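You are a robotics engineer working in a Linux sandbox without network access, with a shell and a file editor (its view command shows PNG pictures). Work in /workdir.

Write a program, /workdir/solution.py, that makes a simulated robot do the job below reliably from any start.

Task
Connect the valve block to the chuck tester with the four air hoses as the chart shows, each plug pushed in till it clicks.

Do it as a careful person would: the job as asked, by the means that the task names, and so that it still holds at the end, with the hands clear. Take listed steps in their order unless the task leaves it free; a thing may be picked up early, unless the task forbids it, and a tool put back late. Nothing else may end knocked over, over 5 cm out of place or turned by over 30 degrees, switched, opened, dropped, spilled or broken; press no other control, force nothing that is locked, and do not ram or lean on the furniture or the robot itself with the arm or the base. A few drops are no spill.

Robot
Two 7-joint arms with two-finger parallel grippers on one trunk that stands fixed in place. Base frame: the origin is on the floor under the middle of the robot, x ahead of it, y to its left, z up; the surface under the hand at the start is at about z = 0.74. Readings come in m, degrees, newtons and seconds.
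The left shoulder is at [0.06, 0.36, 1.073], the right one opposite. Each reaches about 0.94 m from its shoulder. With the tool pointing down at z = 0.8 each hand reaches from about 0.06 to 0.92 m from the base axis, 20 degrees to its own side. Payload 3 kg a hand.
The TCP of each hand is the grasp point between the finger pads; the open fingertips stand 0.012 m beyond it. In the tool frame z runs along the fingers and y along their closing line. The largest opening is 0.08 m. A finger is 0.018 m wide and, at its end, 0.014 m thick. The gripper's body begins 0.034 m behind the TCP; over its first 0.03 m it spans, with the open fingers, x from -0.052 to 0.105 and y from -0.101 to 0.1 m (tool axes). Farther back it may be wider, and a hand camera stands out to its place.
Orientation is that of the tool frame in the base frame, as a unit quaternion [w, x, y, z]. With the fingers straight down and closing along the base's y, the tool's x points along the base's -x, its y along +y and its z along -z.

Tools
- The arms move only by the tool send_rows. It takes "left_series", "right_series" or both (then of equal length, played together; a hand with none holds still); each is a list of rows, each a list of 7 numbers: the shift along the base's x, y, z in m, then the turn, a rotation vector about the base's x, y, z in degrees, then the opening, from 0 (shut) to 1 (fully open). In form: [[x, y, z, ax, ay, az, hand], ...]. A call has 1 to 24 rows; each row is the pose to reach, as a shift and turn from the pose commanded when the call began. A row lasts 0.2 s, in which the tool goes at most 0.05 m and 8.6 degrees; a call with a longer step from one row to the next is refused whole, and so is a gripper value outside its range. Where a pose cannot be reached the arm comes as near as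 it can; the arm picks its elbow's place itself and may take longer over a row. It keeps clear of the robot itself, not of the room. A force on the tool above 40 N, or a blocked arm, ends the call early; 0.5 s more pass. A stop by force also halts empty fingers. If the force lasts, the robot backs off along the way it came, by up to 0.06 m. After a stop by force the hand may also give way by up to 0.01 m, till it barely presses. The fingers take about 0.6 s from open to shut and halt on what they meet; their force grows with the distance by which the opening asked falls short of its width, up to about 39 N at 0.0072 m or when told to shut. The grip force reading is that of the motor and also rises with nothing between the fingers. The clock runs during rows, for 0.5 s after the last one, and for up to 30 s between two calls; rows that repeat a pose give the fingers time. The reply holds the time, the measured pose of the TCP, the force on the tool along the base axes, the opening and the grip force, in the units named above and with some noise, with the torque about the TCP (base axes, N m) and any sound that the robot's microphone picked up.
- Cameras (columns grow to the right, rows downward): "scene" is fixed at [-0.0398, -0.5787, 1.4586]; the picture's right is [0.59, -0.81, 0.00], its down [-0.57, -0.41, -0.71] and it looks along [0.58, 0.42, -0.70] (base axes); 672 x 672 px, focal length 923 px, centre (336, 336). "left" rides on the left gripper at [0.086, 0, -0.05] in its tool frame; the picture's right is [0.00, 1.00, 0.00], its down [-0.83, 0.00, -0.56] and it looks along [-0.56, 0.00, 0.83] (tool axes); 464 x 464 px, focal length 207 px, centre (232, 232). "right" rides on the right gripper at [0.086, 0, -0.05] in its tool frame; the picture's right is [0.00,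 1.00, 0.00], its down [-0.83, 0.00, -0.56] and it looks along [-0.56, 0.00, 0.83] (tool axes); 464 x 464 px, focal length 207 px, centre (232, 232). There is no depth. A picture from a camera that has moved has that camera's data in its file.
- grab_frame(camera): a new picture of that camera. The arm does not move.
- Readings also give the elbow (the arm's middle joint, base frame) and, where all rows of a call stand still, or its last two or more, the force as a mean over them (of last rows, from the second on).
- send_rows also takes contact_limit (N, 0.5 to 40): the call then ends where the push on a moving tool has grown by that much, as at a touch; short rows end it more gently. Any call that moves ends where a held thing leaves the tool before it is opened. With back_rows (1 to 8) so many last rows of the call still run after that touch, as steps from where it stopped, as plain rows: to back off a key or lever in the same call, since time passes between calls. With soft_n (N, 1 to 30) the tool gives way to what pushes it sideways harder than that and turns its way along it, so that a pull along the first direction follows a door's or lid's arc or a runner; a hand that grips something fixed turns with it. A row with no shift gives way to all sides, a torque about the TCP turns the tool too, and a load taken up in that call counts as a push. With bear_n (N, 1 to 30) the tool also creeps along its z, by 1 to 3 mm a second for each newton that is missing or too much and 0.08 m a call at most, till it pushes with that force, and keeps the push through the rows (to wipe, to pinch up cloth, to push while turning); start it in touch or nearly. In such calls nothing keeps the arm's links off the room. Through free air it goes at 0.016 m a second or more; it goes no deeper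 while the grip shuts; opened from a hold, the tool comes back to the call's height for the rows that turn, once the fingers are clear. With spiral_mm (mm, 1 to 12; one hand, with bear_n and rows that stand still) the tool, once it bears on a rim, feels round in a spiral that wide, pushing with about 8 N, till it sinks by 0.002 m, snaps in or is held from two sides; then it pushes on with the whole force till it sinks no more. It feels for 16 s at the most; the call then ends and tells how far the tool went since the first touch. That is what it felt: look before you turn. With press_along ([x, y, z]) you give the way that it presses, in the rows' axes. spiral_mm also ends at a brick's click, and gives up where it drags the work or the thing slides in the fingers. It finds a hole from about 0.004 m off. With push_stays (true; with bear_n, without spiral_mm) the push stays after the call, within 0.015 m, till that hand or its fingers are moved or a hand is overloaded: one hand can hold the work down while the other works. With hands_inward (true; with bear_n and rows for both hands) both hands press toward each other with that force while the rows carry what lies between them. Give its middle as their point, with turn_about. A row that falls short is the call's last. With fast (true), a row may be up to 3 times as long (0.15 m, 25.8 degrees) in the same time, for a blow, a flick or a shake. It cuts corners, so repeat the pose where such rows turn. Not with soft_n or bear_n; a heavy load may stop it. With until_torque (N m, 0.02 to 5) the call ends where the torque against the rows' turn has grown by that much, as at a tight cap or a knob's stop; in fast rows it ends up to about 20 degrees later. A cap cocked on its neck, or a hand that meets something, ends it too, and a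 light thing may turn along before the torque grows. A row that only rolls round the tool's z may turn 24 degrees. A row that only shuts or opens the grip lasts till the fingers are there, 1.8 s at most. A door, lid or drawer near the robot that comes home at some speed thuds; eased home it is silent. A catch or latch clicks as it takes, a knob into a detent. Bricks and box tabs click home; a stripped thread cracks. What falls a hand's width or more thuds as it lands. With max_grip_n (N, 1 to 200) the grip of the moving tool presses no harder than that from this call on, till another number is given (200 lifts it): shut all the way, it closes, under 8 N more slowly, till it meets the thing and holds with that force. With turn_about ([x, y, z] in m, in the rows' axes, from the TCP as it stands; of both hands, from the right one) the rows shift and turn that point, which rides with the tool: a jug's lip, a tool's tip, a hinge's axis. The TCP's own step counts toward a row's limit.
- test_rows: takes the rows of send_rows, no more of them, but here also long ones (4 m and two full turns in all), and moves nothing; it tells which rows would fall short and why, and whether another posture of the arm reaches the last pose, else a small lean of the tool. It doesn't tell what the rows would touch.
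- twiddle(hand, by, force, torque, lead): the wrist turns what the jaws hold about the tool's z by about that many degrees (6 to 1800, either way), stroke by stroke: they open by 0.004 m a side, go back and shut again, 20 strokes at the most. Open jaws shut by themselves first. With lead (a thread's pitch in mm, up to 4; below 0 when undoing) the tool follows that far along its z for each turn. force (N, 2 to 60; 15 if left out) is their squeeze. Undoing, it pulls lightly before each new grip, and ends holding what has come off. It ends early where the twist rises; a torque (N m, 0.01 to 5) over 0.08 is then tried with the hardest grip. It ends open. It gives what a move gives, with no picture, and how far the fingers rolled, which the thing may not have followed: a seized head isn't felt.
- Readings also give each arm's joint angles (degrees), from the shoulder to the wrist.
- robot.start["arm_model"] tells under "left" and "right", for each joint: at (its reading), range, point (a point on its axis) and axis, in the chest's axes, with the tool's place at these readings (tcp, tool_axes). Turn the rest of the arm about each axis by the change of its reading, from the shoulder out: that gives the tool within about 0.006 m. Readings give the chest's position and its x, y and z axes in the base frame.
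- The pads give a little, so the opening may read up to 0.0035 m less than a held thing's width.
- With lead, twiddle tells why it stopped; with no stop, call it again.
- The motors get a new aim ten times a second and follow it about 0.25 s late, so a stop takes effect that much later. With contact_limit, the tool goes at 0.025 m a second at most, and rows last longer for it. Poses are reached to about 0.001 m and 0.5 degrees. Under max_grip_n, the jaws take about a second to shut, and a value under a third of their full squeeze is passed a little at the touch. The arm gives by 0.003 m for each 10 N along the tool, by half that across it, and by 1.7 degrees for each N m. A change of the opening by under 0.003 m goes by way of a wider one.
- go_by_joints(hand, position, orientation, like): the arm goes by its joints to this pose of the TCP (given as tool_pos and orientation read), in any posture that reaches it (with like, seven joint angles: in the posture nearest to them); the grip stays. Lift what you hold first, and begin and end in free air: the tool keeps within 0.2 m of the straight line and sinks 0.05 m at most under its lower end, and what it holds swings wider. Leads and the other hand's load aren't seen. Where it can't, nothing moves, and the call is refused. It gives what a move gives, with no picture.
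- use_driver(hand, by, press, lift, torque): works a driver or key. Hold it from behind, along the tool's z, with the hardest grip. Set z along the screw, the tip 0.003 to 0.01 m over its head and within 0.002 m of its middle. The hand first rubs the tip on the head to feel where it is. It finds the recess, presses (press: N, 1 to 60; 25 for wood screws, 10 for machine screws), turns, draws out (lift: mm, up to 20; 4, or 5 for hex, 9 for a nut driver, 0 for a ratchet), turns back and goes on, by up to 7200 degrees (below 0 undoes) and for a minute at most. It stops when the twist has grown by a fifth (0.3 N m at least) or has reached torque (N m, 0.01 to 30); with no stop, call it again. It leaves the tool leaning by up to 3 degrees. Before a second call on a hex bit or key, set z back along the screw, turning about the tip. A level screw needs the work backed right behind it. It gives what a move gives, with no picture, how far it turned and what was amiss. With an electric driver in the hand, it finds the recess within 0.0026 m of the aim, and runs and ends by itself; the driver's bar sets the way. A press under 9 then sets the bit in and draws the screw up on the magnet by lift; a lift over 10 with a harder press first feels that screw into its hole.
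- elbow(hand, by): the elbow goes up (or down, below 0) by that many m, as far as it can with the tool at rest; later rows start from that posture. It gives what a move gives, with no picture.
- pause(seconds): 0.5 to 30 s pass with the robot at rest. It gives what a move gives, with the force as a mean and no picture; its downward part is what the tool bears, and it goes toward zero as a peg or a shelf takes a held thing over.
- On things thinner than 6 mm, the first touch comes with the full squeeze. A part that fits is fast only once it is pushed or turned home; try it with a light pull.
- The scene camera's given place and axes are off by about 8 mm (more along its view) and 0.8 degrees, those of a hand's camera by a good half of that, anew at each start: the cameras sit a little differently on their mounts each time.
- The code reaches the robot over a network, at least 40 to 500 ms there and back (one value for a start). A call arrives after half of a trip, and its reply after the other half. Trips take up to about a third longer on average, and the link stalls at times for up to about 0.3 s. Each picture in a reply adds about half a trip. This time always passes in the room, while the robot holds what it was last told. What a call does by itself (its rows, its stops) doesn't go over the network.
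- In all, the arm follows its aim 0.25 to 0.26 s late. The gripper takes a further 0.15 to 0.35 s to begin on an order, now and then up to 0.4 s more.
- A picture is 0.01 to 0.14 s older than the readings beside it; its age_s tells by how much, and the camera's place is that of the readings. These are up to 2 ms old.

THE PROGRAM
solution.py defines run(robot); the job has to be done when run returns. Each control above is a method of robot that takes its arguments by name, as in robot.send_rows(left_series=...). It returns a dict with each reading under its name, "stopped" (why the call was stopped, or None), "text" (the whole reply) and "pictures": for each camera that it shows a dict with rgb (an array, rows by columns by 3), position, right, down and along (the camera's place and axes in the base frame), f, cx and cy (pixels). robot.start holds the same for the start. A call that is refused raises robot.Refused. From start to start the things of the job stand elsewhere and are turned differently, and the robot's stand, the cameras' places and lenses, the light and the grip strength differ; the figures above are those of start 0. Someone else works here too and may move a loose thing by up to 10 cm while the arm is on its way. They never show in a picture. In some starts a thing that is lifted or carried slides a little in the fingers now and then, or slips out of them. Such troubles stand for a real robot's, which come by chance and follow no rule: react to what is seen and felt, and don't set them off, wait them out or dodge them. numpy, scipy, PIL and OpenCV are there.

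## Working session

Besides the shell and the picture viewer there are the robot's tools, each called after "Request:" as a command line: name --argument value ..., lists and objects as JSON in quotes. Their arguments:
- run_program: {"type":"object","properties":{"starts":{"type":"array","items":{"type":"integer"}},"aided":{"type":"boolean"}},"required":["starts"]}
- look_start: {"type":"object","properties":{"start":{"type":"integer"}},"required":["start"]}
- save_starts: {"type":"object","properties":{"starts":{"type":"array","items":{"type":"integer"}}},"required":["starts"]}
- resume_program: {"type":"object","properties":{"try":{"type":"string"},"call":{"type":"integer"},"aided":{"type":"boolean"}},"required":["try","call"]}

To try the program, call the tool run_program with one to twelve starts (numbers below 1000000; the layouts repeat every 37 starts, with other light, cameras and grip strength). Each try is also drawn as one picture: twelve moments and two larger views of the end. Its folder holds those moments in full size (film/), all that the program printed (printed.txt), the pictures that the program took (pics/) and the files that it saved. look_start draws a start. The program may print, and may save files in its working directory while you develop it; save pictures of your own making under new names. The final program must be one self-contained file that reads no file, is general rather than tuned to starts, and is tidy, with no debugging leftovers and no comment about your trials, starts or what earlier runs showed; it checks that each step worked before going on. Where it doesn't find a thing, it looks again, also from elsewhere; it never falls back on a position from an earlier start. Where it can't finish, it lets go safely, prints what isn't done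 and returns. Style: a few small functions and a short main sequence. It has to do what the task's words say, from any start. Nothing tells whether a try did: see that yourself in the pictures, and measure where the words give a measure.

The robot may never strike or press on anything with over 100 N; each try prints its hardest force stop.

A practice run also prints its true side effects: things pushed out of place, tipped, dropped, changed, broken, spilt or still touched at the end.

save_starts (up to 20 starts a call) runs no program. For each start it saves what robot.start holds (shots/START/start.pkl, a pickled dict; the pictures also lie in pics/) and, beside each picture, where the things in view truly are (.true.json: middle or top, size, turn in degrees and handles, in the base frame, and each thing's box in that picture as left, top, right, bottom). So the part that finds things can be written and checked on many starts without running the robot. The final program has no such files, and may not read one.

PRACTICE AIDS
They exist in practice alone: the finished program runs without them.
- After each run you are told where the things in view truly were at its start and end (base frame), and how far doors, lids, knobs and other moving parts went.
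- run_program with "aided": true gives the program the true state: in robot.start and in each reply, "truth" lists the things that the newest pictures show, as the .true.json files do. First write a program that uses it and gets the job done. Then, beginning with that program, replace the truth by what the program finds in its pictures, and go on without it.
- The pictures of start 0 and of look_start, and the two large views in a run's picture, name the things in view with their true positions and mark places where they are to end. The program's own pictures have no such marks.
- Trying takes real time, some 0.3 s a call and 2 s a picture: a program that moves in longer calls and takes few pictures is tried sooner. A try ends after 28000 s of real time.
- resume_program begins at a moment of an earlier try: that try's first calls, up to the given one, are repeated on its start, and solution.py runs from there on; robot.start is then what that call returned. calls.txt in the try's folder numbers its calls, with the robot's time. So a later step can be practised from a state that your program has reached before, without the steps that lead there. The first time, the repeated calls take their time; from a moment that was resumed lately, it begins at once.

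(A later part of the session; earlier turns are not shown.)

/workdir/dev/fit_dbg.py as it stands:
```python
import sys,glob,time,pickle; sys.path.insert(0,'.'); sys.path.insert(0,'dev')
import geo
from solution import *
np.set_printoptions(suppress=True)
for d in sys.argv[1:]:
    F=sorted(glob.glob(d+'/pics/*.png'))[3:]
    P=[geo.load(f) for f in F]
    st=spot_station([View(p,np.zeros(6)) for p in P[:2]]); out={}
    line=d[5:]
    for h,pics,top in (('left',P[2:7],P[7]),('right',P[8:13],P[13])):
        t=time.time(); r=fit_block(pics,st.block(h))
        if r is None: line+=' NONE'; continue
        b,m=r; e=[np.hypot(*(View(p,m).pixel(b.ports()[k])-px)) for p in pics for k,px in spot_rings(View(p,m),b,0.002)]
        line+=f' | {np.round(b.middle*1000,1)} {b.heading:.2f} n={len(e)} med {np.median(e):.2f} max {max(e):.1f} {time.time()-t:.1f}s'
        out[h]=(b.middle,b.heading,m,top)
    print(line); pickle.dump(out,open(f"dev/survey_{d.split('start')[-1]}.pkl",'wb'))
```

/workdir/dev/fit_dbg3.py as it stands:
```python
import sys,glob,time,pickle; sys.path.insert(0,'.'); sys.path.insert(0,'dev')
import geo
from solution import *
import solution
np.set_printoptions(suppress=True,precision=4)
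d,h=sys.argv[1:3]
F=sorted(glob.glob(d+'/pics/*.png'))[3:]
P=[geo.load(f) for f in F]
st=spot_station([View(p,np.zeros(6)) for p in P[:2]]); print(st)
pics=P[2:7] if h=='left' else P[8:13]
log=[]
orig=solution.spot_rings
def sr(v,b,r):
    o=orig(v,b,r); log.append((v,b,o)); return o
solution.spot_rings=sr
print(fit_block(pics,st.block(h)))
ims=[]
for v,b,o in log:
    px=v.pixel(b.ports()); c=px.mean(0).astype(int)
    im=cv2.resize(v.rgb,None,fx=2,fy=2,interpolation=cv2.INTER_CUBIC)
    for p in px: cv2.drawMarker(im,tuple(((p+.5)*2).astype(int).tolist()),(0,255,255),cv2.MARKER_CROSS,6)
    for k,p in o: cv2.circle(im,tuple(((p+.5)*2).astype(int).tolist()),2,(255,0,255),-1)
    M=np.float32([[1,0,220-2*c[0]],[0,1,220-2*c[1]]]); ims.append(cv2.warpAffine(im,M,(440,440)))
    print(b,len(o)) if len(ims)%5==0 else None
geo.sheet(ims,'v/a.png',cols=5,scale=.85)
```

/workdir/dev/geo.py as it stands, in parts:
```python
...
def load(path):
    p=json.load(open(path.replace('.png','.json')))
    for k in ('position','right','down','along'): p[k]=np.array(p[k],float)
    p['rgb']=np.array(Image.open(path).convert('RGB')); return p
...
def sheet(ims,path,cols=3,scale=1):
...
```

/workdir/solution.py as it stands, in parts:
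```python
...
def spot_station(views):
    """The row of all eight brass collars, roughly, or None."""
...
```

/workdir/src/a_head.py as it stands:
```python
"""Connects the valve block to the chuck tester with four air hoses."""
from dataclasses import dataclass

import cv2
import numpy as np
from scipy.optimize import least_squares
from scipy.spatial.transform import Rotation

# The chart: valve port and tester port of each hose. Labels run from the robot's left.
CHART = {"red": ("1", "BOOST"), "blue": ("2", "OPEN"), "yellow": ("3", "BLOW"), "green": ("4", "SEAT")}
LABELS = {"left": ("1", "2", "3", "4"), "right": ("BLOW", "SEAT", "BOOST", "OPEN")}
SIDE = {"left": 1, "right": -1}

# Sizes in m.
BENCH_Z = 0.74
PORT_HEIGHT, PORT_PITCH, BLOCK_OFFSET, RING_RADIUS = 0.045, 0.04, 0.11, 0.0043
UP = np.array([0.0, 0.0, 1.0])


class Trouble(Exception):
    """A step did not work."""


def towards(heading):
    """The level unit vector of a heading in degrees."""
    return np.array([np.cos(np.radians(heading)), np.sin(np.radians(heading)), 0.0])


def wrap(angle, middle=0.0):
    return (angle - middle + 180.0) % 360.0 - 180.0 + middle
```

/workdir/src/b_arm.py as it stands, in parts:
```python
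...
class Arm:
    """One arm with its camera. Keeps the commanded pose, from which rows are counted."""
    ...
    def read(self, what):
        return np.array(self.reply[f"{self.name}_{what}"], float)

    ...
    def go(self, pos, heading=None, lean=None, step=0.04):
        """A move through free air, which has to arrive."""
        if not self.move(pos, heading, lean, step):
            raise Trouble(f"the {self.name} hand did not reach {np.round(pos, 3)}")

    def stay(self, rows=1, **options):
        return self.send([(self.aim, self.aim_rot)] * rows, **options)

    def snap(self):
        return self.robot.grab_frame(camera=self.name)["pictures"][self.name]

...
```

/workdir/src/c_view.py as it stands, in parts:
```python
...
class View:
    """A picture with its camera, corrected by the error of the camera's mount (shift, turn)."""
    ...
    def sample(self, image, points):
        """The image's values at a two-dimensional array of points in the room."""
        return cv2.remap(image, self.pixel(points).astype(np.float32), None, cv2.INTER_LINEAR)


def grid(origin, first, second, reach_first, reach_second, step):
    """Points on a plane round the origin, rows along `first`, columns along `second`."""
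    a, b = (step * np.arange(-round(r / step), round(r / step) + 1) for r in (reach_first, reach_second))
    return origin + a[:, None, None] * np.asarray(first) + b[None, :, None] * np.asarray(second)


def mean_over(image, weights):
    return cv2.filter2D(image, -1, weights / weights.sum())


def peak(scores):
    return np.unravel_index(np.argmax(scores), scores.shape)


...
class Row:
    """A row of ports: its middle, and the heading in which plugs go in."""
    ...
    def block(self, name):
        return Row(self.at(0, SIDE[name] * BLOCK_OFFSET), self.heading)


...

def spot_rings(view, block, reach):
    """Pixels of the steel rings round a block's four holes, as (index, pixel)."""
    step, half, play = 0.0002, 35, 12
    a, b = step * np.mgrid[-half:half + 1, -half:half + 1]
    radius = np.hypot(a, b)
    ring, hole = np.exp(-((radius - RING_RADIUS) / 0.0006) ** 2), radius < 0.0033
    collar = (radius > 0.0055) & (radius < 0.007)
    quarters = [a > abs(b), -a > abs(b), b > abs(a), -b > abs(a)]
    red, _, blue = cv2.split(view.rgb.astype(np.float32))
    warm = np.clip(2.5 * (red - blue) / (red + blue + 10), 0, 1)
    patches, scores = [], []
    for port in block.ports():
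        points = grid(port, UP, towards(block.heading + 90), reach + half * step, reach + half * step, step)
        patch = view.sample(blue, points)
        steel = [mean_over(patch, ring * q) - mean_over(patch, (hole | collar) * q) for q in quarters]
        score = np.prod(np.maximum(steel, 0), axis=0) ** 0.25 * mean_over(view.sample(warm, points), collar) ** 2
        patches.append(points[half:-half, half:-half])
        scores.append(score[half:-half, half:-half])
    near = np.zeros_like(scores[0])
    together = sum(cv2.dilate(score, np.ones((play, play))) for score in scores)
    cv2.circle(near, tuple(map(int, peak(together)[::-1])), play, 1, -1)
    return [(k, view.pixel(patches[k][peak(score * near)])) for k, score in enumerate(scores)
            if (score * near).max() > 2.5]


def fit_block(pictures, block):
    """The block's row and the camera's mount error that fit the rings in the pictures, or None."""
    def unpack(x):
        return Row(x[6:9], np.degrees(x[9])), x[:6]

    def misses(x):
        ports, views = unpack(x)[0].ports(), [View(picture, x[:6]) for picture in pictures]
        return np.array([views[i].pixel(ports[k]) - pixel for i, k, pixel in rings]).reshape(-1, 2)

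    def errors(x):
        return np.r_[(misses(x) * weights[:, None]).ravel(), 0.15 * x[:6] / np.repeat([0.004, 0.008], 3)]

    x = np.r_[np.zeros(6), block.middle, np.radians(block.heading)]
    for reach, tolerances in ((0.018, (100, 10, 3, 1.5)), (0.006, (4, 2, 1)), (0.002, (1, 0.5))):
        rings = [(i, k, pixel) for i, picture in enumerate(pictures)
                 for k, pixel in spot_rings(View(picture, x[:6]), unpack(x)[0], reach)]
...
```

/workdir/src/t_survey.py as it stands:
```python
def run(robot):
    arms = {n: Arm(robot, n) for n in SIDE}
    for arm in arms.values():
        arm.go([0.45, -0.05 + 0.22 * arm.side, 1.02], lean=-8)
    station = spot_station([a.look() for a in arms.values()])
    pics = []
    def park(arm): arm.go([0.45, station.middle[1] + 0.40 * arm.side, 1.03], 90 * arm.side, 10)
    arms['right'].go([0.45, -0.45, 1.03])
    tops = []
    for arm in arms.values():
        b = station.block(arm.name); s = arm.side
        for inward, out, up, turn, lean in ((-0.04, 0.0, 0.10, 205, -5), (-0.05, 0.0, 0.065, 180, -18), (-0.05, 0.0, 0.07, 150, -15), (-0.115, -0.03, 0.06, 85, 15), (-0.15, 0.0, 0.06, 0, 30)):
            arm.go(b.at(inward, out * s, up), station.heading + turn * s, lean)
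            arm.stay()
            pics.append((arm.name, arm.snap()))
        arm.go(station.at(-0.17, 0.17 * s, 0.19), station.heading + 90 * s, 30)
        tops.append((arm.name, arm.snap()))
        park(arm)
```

View /workdir/v/a.png

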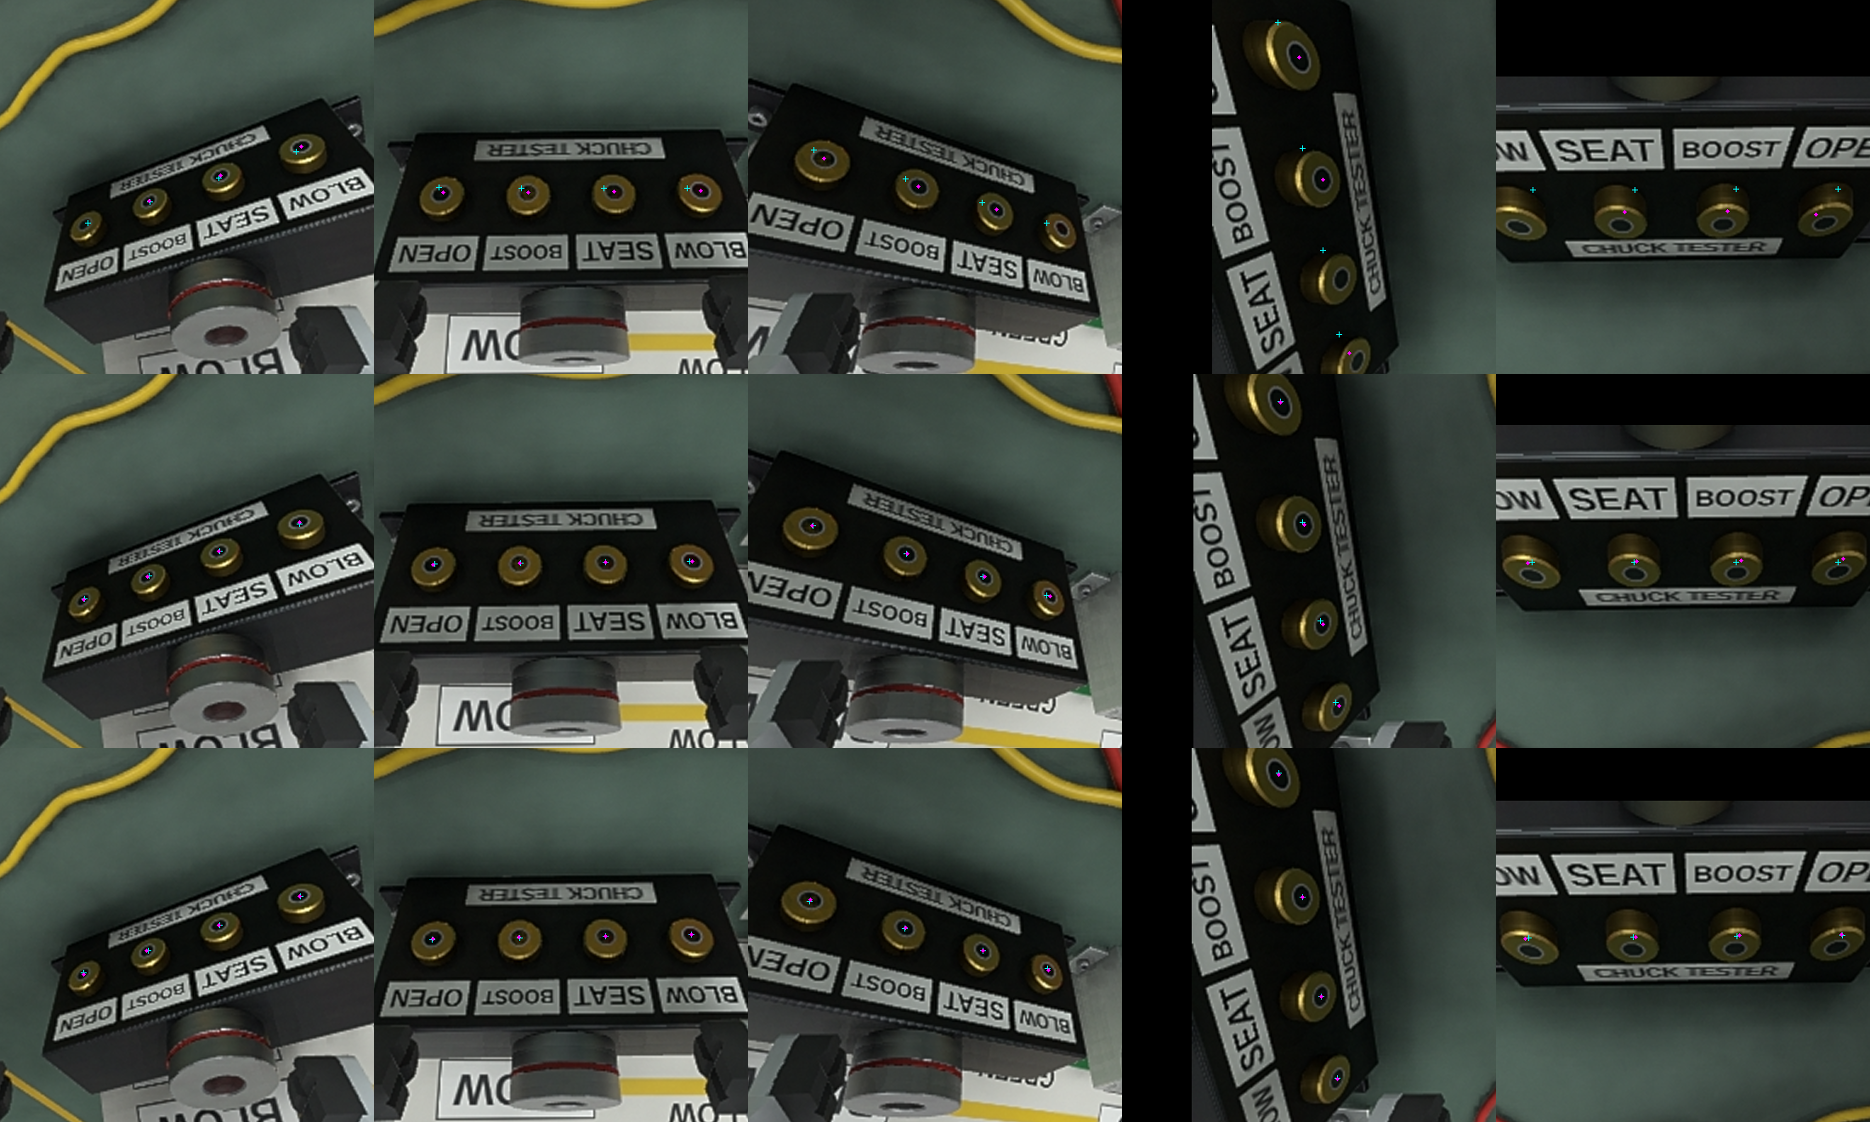

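```bash
cd /workdir && python - <<'E'
s=open('src/c_view.py').read()
a=s.index('def spot_rings'); 
new='''def spot_rings(view, block, reach):
    """Pixels of the steel rings round a block's four holes, as (index, pixel)."""
    step, half, play = 0.00025, 32, 10
    a, b = step * np.mgrid[-half:half + 1, -half:half + 1]
    radius = np.hypot(a, b)
    ring, hole = np.exp(-((radius - RING_RADIUS) / 0.0006) ** 2), radius < 0.0033
    collar = (radius > 0.0055) & (radius < 0.0075)
    quarters = [a > abs(b), -a > abs(b), b > abs(a), -b > abs(a)]
    red, _, blue = cv2.split(view.rgb.astype(np.float32))

    def contrast(patch, bright, dark):
        steps = [mean_over(patch, bright * q) - mean_over(patch, dark * q) for q in quarters]
        return np.prod(np.maximum(steps, 0), axis=0) ** 0.25

    patches, scores = [], []
    for port in block.ports():
        points = grid(port, UP, towards(block.heading + 90), reach + half * step, reach + half * step, step)
        score = (contrast(view.sample(blue, points), ring, hole | collar)
                 * contrast(view.sample((red - blue) / (red + blue + 20), points), collar, hole) ** 2)
        patches.append(points[half:-half, half:-half])
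        scores.append(score[half:-half, half:-half])
    near = np.zeros_like(scores[0])
    together = sum(cv2.dilate(score, np.ones((play, play))) for score in scores)
    cv2.circle(near, tuple(map(int, peak(together)[::-1])), play, 1, -1)
    return [(k, view.pixel(patches[k][peak(score * near)])) for k, score in enumerate(scores)
            if (score * near).max() > 0.15]


def fit_block(pictures, block):
    """The block's row and the camera's mount error that fit the rings in the pictures, or None."""
    def unpack(x):
        return Row(x[6:9], np.degrees(x[9])), x[:6]

    def misses(x):
        ports, views = unpack(x)[0].ports(), [View(picture, x[:6]) for picture in pictures]
        return np.array([views[i].pixel(ports[k]) - pixel for i, k, pixel in rings]).reshape(-1, 2)

    def errors(x):
        return np.r_[(misses(x) * weights[:, None]).ravel(), 0.15 * x[:6] / np.repeat([0.004, 0.008], 3),
                     0.15 * (x[8] - BENCH_Z - PORT_HEIGHT) / 0.0003]

    x = np.r_[np.zeros(6), block.middle, np.radians(block.heading)]
    for count, reach, tolerances in ((3, 0.019, (100, 10, 3, 1.5)), (None, 0.014, (10, 3, 1.5)),
                                     (None, 0.003, (2, 1, 0.5))):
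        rings = [(i, k, pixel) for i, picture in enumerate(pictures[:count])
                 for k, pixel in spot_rings(View(picture, x[:6]), unpack(x)[0], reach)]
        if len(rings) < 6:
            return None
        for tolerance in tolerances:
            weights = 1 / np.hypot(1, np.hypot(*misses(x).T) / tolerance)
            x = least_squares(errors, x, method="lm").x
    return unpack(x) if np.sum(np.hypot(*misses(x).T) < 0.7) >= 3.3 * len(pictures) else None


'''
open('src/c_view.py','w').write(s[:a]+new)
E
cat src/a_head.py src/b_arm.py src/c_view.py src/t_survey.py > solution.py; python dev/fit_dbg.py runs/008_start* runs/007_start{0,1,2,6,7,8,9,10}
```

```text
008_start11 | [569.4 149.5 784.4] 0.10 n=20 med 0.18 max 0.4 4.3s | [569.8 -69.6 785.1] 0.15 n=20 med 0.00 max 0.6 4.2s
008_start12 | [619.7 101.6 784.5] 0.17 n=20 med 0.00 max 0.4 4.5s | [ 619.5 -119.2  785.7] 0.10 n=20 med 0.00 max 0.7 4.8s
008_start13 | [569.1  -0.6 784.7] -0.11 n=19 med 0.00 max 0.4 4.8s | [ 570.  -220.2  784.9] 0.02 n=18 med 0.00 max 0.3 4.7s
008_start14 | [619.5   1.1 784.2] 0.13 n=20 med 0.00 max 0.4 4.7s | [ 619.7 -219.5  785.2] 0.03 n=20 med 0.00 max 0.4 4.5s
008_start15 | [568.7  49.3 784.6] -0.17 n=19 med 0.00 max 0.5 4.8s | [ 569.9 -170.3  784.9] -0.10 n=20 med 0.00 max 0.3 4.7s
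008_start3 NONE | [ 569.4 -170.1  785.3] -0.36 n=20 med 0.00 max 0.4 4.4s
008_start4 | [620.4  99.7 784.4] 0.19 n=20 med 0.00 max 0.4 4.4s | [ 620.2 -120.   785.3] -0.04 n=19 med 0.00 max 0.5 4.2s
008_start5 NONE | [ 620.  -219.9  785.2] 0.03 n=20 med 0.25 max 0.5 4.4s
007_start0 | [569.3  51.2 784. ] 0.31 n=19 med 0.19 max 0.9 4.5s | [ 569.5 -169.9  784.9] -0.29 n=20 med 0.00 max 0.2 4.4s
007_start1 | [570.4 150.  784.4] -0.35 n=19 med 0.25 max 0.6 4.1s | [569.9 -69.8 784.8] -0.15 n=19 med 0.00 max 0.7 3.9s
007_start2 | [570.1  48.9 784.3] -0.19 n=20 med 0.09 max 0.4 4.1s | [ 569.8 -170.3  785.1] -0.29 n=20 med 0.00 max 0.3 3.7s
007_start6 | [569.2  -1.1 784.5] -0.04 n=19 med 0.00 max 0.3 4.3s | [ 569.8 -220.5  785.3] -0.06 n=19 med 0.00 max 0.4 4.1s
007_start7 NONE | [ 619.9 -170.2  785.3] -0.14 n=20 med 0.00 max 0.5 4.6s
007_start8 | [570.2  49.8 784.3] 0.24 n=20 med 0.00 max 0.4 4.1s | [ 569.8 -169.9  785.3] 0.09 n=20 med 0.00 max 0.4 4.3s
007_start9 NONE | [ 569.5 -120.2  785.3] 0.16 n=20 med 0.00 max 0.3 4.4s
007_start10 | [669.1 100.7 784. ] -0.33 n=20 med 0.14 max 0.6 4.3s | [ 669.4 -119.4  785.3] 0.10 n=20 med 0.00 max 0.3 4.2s
```

```bash
cd /workdir && python dev/fit_dbg3.py runs/008_start5 left
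```

```text
Row(middle=array([ 0.6302, -0.1104,  0.785 ]), heading=-2)
None
```

View /workdir/v/a.png

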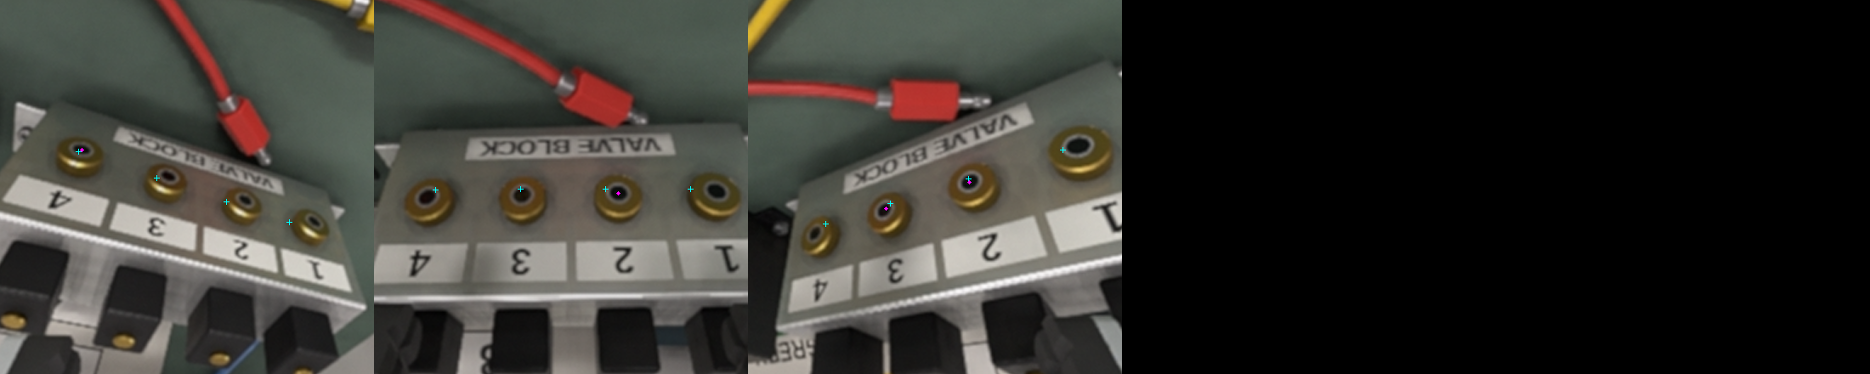

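```bash
cd /workdir && python - <<'E'
s=open('src/c_view.py').read()
a=s.index('    patches, scores = [], []'); b=s.index('def fit_block')
s=s[:a]+'''    rings = []
    for k, port in enumerate(block.ports()):
        points = grid(port, UP, towards(block.heading + 90), reach + half * step, reach + half * step, step)
        score = (contrast(view.sample(blue, points), ring, hole | collar)
                 * contrast(view.sample((red - blue) / (red + blue + 20), points), collar, hole) ** 2)
        inner = np.s_[half:-half, half:-half]
        if score[inner].max() > 0.1:
            rings.append((k, view.pixel(points[inner][peak(score[inner])])))
    return rings


'''+s[b:]
s=s.replace("step, half, play = 0.00025, 32, 10","step, half = 0.00025, 32")
open('src/c_view.py','w').write(s)
E
cat src/a_head.py src/b_arm.py src/c_view.py src/t_survey.py > solution.py; (python dev/fit_dbg.py runs/008_start* & python dev/fit_dbg.py runs/007_start{0,1,2,6,7,8,9,10}; wait)
```

```text
007_start0 | [569.3  51.2 784. ] 0.23 n=19 med 0.28 max 0.9 4.2s | [ 569.5 -169.8  785. ] -0.18 n=20 med 0.00 max 0.3 4.0s
007_start1 | [570.5 150.1 784.3] -0.34 n=19 med 0.19 max 0.6 4.3s | [569.9 -69.8 784.9] -0.13 n=19 med 0.00 max 0.7 4.0s
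007_start2 | [570.1  49.  784.3] -0.16 n=20 med 0.09 max 0.4 3.7s | [ 569.8 -170.3  785.2] -0.26 n=20 med 0.00 max 0.3 4.1s
007_start6 | [569.3  -1.1 784.5] -0.08 n=20 med 0.00 max 0.3 4.3s | [ 569.9 -220.5  785.3] -0.08 n=19 med 0.00 max 0.5 4.2s
007_start7 NONE | [ 619.9 -170.2  785.3] -0.23 n=20 med 0.00 max 0.3 4.1s
007_start8 | [570.2  49.8 784.3] 0.24 n=20 med 0.00 max 0.4 4.4s | [ 569.8 -169.9  785.4] 0.13 n=20 med 0.00 max 0.3 3.8s
007_start9 NONE | [ 569.5 -120.2  785.4] 0.14 n=20 med 0.00 max 0.3 3.6s
007_start10 | [669.1 100.6 784. ] -0.37 n=20 med 0.24 max 0.8 4.0s | [ 669.4 -119.5  785.4] 0.02 n=20 med 0.00 max 0.3 4.2s
008_start11 | [569.5 149.5 784.3] 0.08 n=20 med 0.00 max 0.4 4.1s | [569.7 -69.7 785.1] 0.14 n=20 med 0.00 max 0.6 4.2s
008_start12 | [619.7 101.6 784.5] 0.17 n=20 med 0.00 max 0.4 3.9s | [ 619.5 -119.2  785.7] 0.10 n=20 med 0.00 max 0.7 3.8s
008_start13 | [569.2  -0.5 784.6] -0.01 n=20 med 0.00 max 0.4 4.0s | [ 569.9 -220.2  784.9] 0.01 n=18 med 0.00 max 0.3 4.0s
008_start14 | [619.5   1.1 784.3] 0.14 n=20 med 0.27 max 0.4 4.2s | [ 619.8 -219.4  785.1] 0.12 n=20 med 0.00 max 0.2 4.1s
008_start15 | [568.8  49.4 784.6] -0.07 n=19 med 0.00 max 0.4 4.1s | [ 569.9 -170.3  784.9] -0.07 n=20 med 0.00 max 0.3 4.0s
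008_start3 | [568.8  50.  784.5] -0.30 n=20 med 0.09 max 0.4 4.1s | [ 569.4 -170.1  785.2] -0.46 n=20 med 0.19 max 0.4 4.2s
008_start4 | [620.3  99.8 784.5] 0.23 n=20 med 0.00 max 0.5 4.2s | [ 620.2 -120.   785.3] -0.04 n=19 med 0.00 max 0.5 3.7s
008_start5 | [620.5   0.1 785. ] 0.14 n=20 med 0.10 max 0.4 4.2s | [ 620.1 -220.1  785.1] -0.07 n=20 med 0.27 max 0.5 4.0s
```

```bash
cd /workdir && ls shots/0 shots/0/pics && python - <<'E'
import json,glob,numpy as np,cv2,sys
sys.path.insert(0,'dev'); import geo
ims=[]; rows=[]
for s in range(37):
    T={}
    for f in glob.glob(f'shots/{s}/pics/*.true.json'):
        d=json.load(open(f))
        d=d if isinstance(d,list) else d.get('things',d)
        for t in d: T[(t['name'],tuple(np.round(t.get('middle',t.get('top',[0,0,0])),3)))]=t
    sl=[k[1] for k in T if 'sleeve' in k[0]]
    an=[k[1] for k in T if 'anvil' in k[0]]
    if sl: cx,cy=sl[0][0]+.08,sl[0][1]+.5
    elif an: cx,cy=an[0][0]+.2,an[0][1]+.5
    else: print(s,'none'); continue
    im=np.full((170,300,3),235,np.uint8)
    P=lambda x,y:(int(150-(y-cy)*350),int(40-(x-cx)*350))
    cv2.rectangle(im,P(cx+.011,cy+.195),P(cx+.07,cy+.03),(90,90,90),-1); cv2.rectangle(im,P(cx+.011,cy-.195),P(cx+.07,cy-.03),(30,30,30),-1)
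    cv2.rectangle(im,P(cx-.105,cy+.28),P(cx+.07,cy-.28),(150,150,150),1)
    for c,col in dict(red=(220,0,0),blue=(0,0,220),yellow=(200,160,0),green=(0,150,0)).items():
        pl=[k[1] for k in T if k[0]==c+' hose plug']
        for p in pl: cv2.circle(im,P(*p[:2]),5,col,-1)
        if len(pl)==2: cv2.line(im,P(*pl[0][:2]),P(*pl[1][:2]),col,2)
    cv2.putText(im,f'{s} x{cx:.2f} y{cy:.2f}',(2,12),0,.4,(0,0,0)); cv2.rectangle(im,(0,0),(299,169),(0,0,0),1)
    ims.append(im)
geo.sheet(ims,'v/a.png',cols=6)
E
```

```text
shots/0:
pics
start.pkl

shots/0/pics:
000_left.json
000_left.png
000_left.true.json
000_right.json
000_right.png
000_right.true.json
000_scene.json
000_scene.png
000_scene.true.json
1 none
8 none
11 none
18 none
20 none
```

View /workdir/v/a.png

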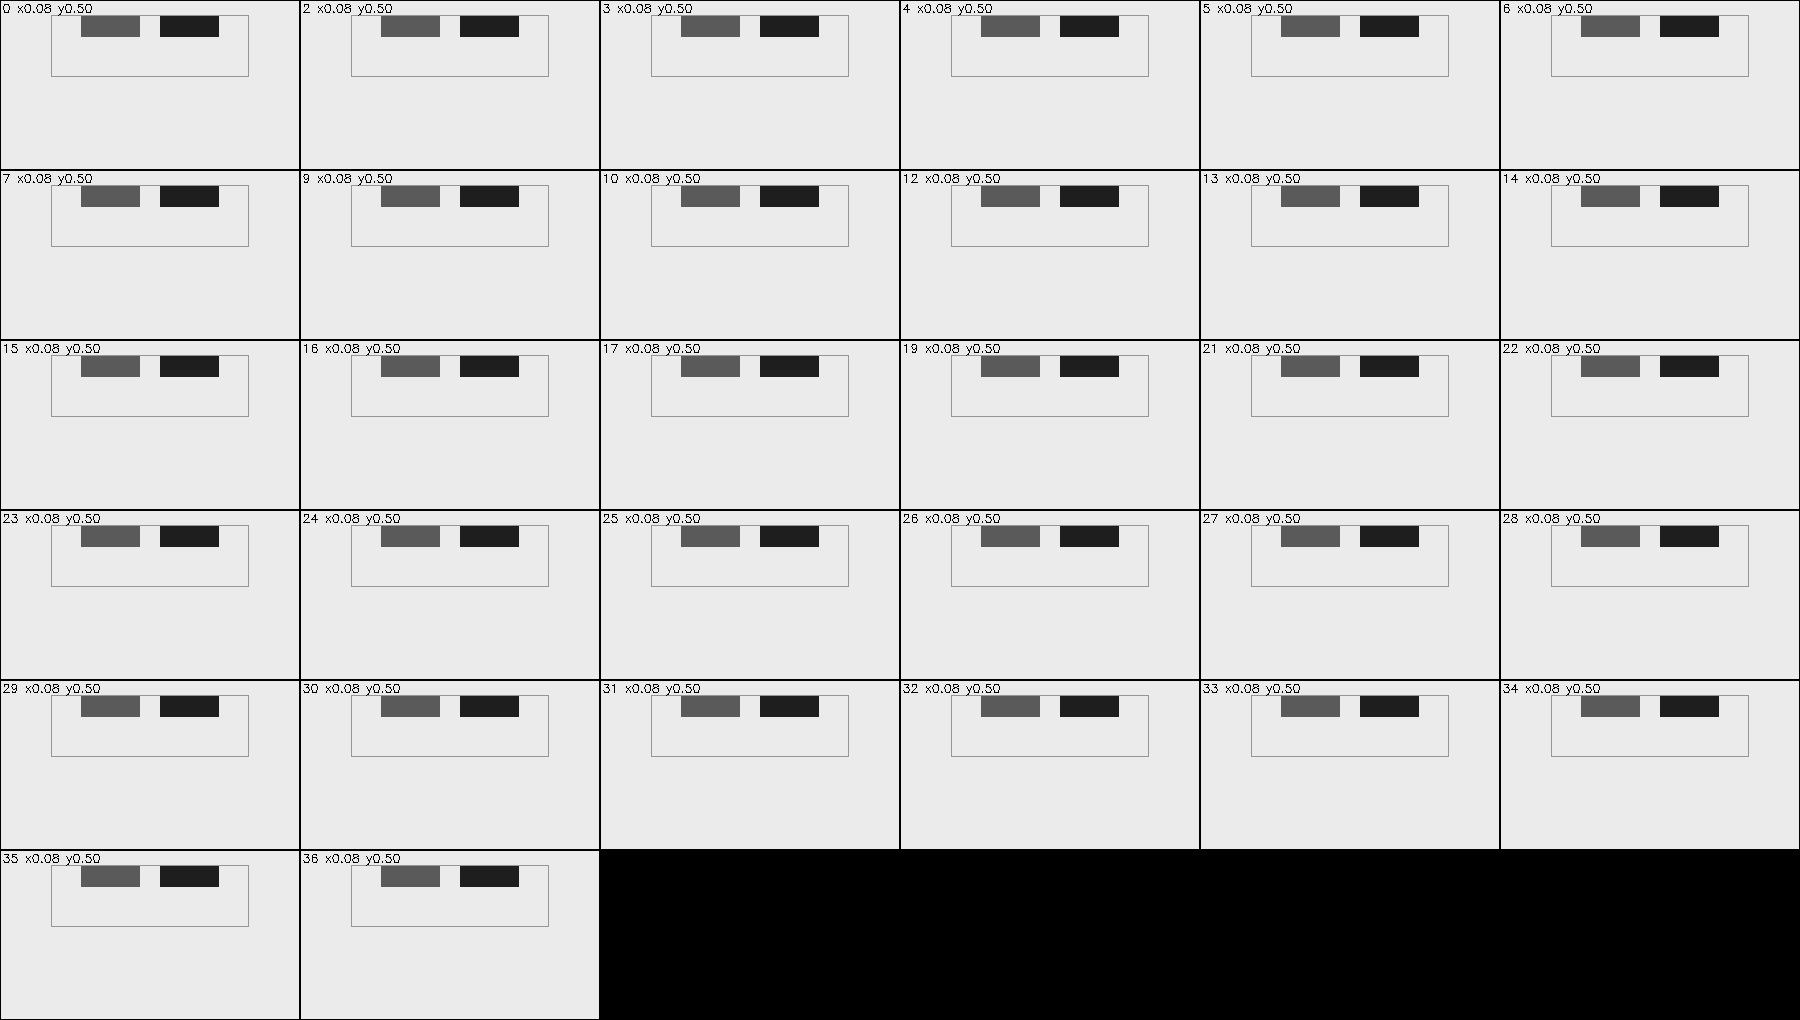

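```bash
cd /workdir && head -c 700 shots/0/pics/000_scene.true.json
```

```text
{"time_s": 0.0, "things": [{"name": "red air hose", "centre": [0.536, -0.126, 0.744], "corners": [[0.533, -0.347, 0.748], [0.533, -0.347, 0.748], [0.539, 0.095, 0.748], [0.539, 0.095, 0.748]], "top_z": 0.748, "box": [153, 255, 474, 428]}, {"name": "red hose plug", "centre": [0.54, 0.12, 0.748], "size": [0.016, 0.018, 0.051], "yaw": -168.0, "tilt": 90, "foot_top_z": [0.74, 0.756], "box": [124, 238, 158, 261]}, {"name": "red hose plug", "centre": [0.532, -0.371, 0.748], "size": [0.016, 0.018, 0.051], "yaw": -164.0, "tilt": 90, "foot_top_z": [0.74, 0.756], "box": [472, 422, 521, 453]}, {"name": "blue air hose", "centre": [0.313, -0.094, 0.744], "corners": [[0.3, 0.126, 0.748], [0.325, -0.315, 0
```

```bash
cd /workdir && cat > dev/layouts.py <<'E'
import json,glob,numpy as np,cv2,sys,pickle
sys.path.insert(0,'dev'); sys.path.insert(0,'.'); import geo
from solution import *
ims=[]; L={}
for s in range(37):
    T={}
    for f in glob.glob(f'shots/{s}/pics/*.true.json'):
        for t in json.load(open(f))['things']: T[(t['name'],tuple(t['centre']))]=t
    sl=[k[1] for k in T if 'sleeve' in k[0]]
    if sl: cx,cy=sl[0][0]+.08,sl[0][1]+.5
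    else:
        st=spot_station([View(geo.load(f'shots/{s}/pics/000_scene.png'),np.zeros(6))])
        cx,cy=round((st.middle[0]-.575)/.05)*.05+.57,round((st.middle[1]-.04)/.05)*.05+.04
    im=np.full((170,300,3),235,np.uint8)
    P=lambda x,y:(int(150-(y-cy)*350),int(40-(x-cx)*350))
    cv2.rectangle(im,P(cx+.011,cy+.195),P(cx+.07,cy+.03),(90,90,90),-1); cv2.rectangle(im,P(cx+.011,cy-.195),P(cx+.07,cy-.03),(30,30,30),-1)
    cv2.rectangle(im,P(cx-.105,cy+.28),P(cx+.07,cy-.28),(150,150,150),1)
    L[s]=dict(station=(cx,cy))
    for c,col in dict(red=(220,0,0),blue=(0,0,220),yellow=(200,160,0),green=(0,150,0)).items():
        pl=[k[1] for k in T if k[0]==c+' hose plug']; L[s][c]=pl
        for p in pl: cv2.circle(im,P(*p[:2]),5,col,-1)
        if len(pl)==2: cv2.line(im,P(*pl[0][:2]),P(*pl[1][:2]),col,2)
    cv2.putText(im,f'{s} x{cx:.2f} y{cy:.2f}',(2,12),0,.4,(0,0,0)); cv2.rectangle(im,(0,0),(299,169),(0,0,0),1)
    ims.append(im)
geo.sheet(ims,'v/a.png',cols=6); pickle.dump(L,open('dev/layouts.pkl','wb'))
E
python dev/layouts.py
```

```text
Traceback (most recent call last):
  File "/workdir/dev/layouts.py", line 13, in <module>
    cx,cy=round((st.middle[0]-.575)/.05)*.05+.57,round((st.middle[1]-.04)/.05)*.05+.04
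                 ^^^^^^^^^
AttributeError: 'NoneType' object has no attribute 'middle'
```

View /workdir/v/a.png

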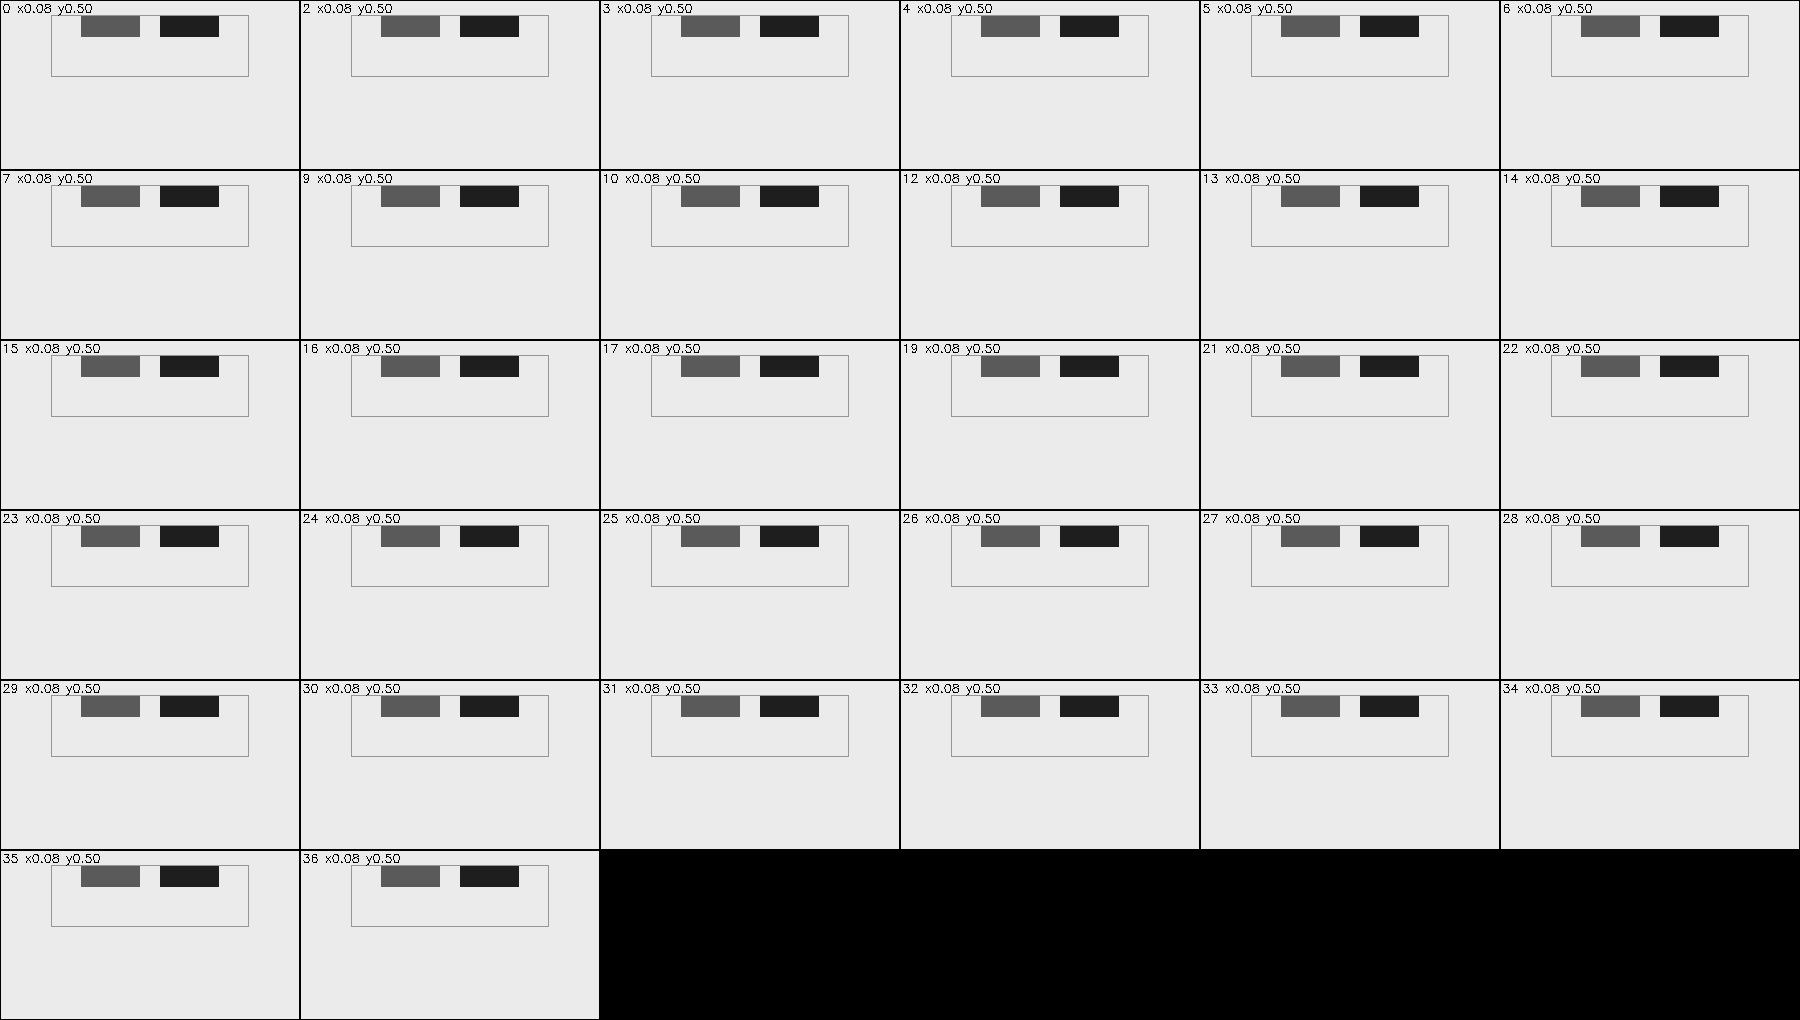

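```bash
cd /workdir && python - <<'E'
s=open('dev/layouts.py').read()
a=s.index("        st=spot_station"); b=s.index("    im=np.full")
s=s[:a]+"        cy=.04; cx=.57 if s in(1,8,11) else round((np.mean([k[1][0] for k in T if 'plug' in k[0]])+.14-.57)/.05)*.05+.57\n"+s[b:]
open('dev/layouts.py','w').write(s)
E
python dev/layouts.py && echo ok
```

```text
ok
```

View /workdir/v/a.png

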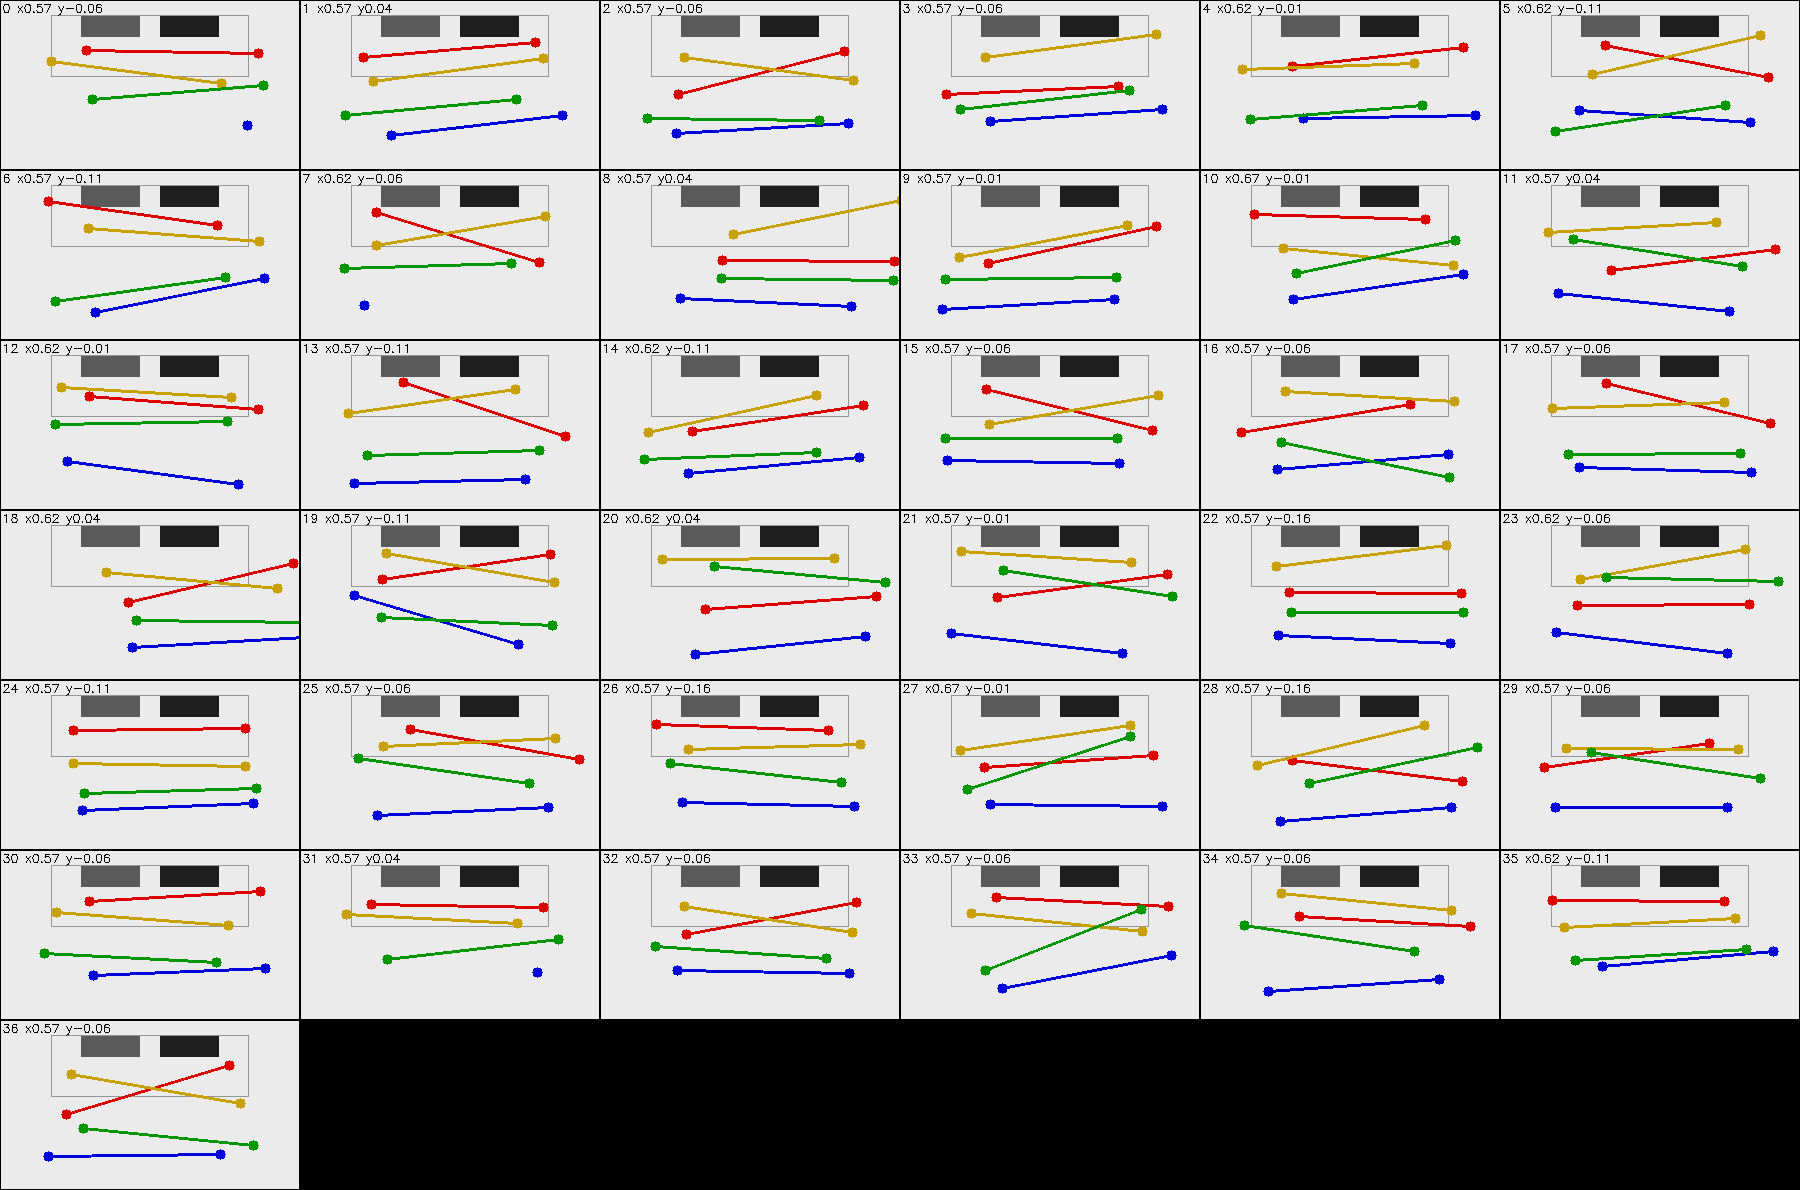

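```bash
cd /workdir && cat > src/t_prof.py <<'E'
def run(robot):
    L, R = Arm(robot, "left"), Arm(robot, "right")
    R.opening = 0.0
    R.go([0.50, -0.14, 0.95], -180, 0)
    L.go([0.50, 0.20, 0.93], 270, 50)
    L.stay(2); L.snap(); print(R.pos, R.heading)
    L.go([0.50, 0.20, 0.95], 270, 85)
    L.stay(2); L.snap()
    R.opening = 0.036
    R.go([0.50, -0.10, 0.97], -270, 0)
    L.stay(2); L.snap(); print(R.pos)
    R.go([0.50, -0.10, 0.97], -180, 0)
    L.stay(2); L.snap(); print(R.pos)
    R.go([0.50, -0.08, 0.97], -90, 0)
    L.stay(2); L.snap(); print(R.pos)
E
cat src/a_head.py src/b_arm.py src/c_view.py src/t_prof.py > solution.py
```

```text
(no output)
```

Request:
run_program --starts '[0]'

```text
start 0: the program ran to its end; ended at 27 s after 16 calls; force stops 0; side effects: none; picture: runs/009_start0/film.png
truly, at the start (base frame, m): red air hose middle [0.536, -0.126, 0.744]; red hose plug middle [0.54, 0.12, 0.748], turned -168.0 degrees; red hose plug middle [0.532, -0.371, 0.748], turned -164.0 degrees; blue air hose middle [0.313, -0.094, 0.744]; blue hose plug middle [0.326, -0.339, 0.748], turned -167.0 degrees; yellow air hose middle [0.478, -0.021, 0.744]; yellow hose plug middle [0.508, 0.222, 0.748], turned -168.0 degrees; yellow hose plug middle [0.447, -0.265, 0.748], turned -169.0 degrees; green air hose middle [0.421, -0.14, 0.744]; green hose plug middle [0.401, 0.105, 0.748], turned -163.0 degrees; green hose plug middle [0.441, -0.384, 0.748], turned -162.0 degrees; hose chart middle [0.792, -0.141, 0.873], turned -96.0 degrees; brass height sleeve middle [0.49, -0.56, 0.794], turned -90.0 degrees
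truly, at the end (base frame, m): red air hose middle [0.536, -0.126, 0.744]; red hose plug middle [0.54, 0.12, 0.748], turned -168.0 degrees; red hose plug middle [0.532, -0.371, 0.748], turned -164.0 degrees; blue air hose middle [0.313, -0.094, 0.744]; blue hose plug middle [0.298, 0.151, 0.748], turned -164.0 degrees; blue hose plug middle [0.326, -0.339, 0.748], turned -167.0 degrees; yellow air hose middle [0.478, -0.021, 0.744]; yellow hose plug middle [0.508, 0.222, 0.748], turned -168.0 degrees; yellow hose plug middle [0.447, -0.265, 0.748], turned -169.0 degrees; green air hose middle [0.421, -0.14, 0.744]; green hose plug middle [0.401, 0.105, 0.748], turned -163.0 degrees; green hose plug middle [0.441, -0.384, 0.748], turned -162.0 degrees; hose chart middle [0.792, -0.141, 0.873], turned -96.0 degrees
[ 0.4998 -0.1416  0.9482] -180.0
[ 0.499  -0.1     0.9698]
[ 0.5006 -0.1001  0.9698]
[ 0.5003 -0.08    0.9702]
```

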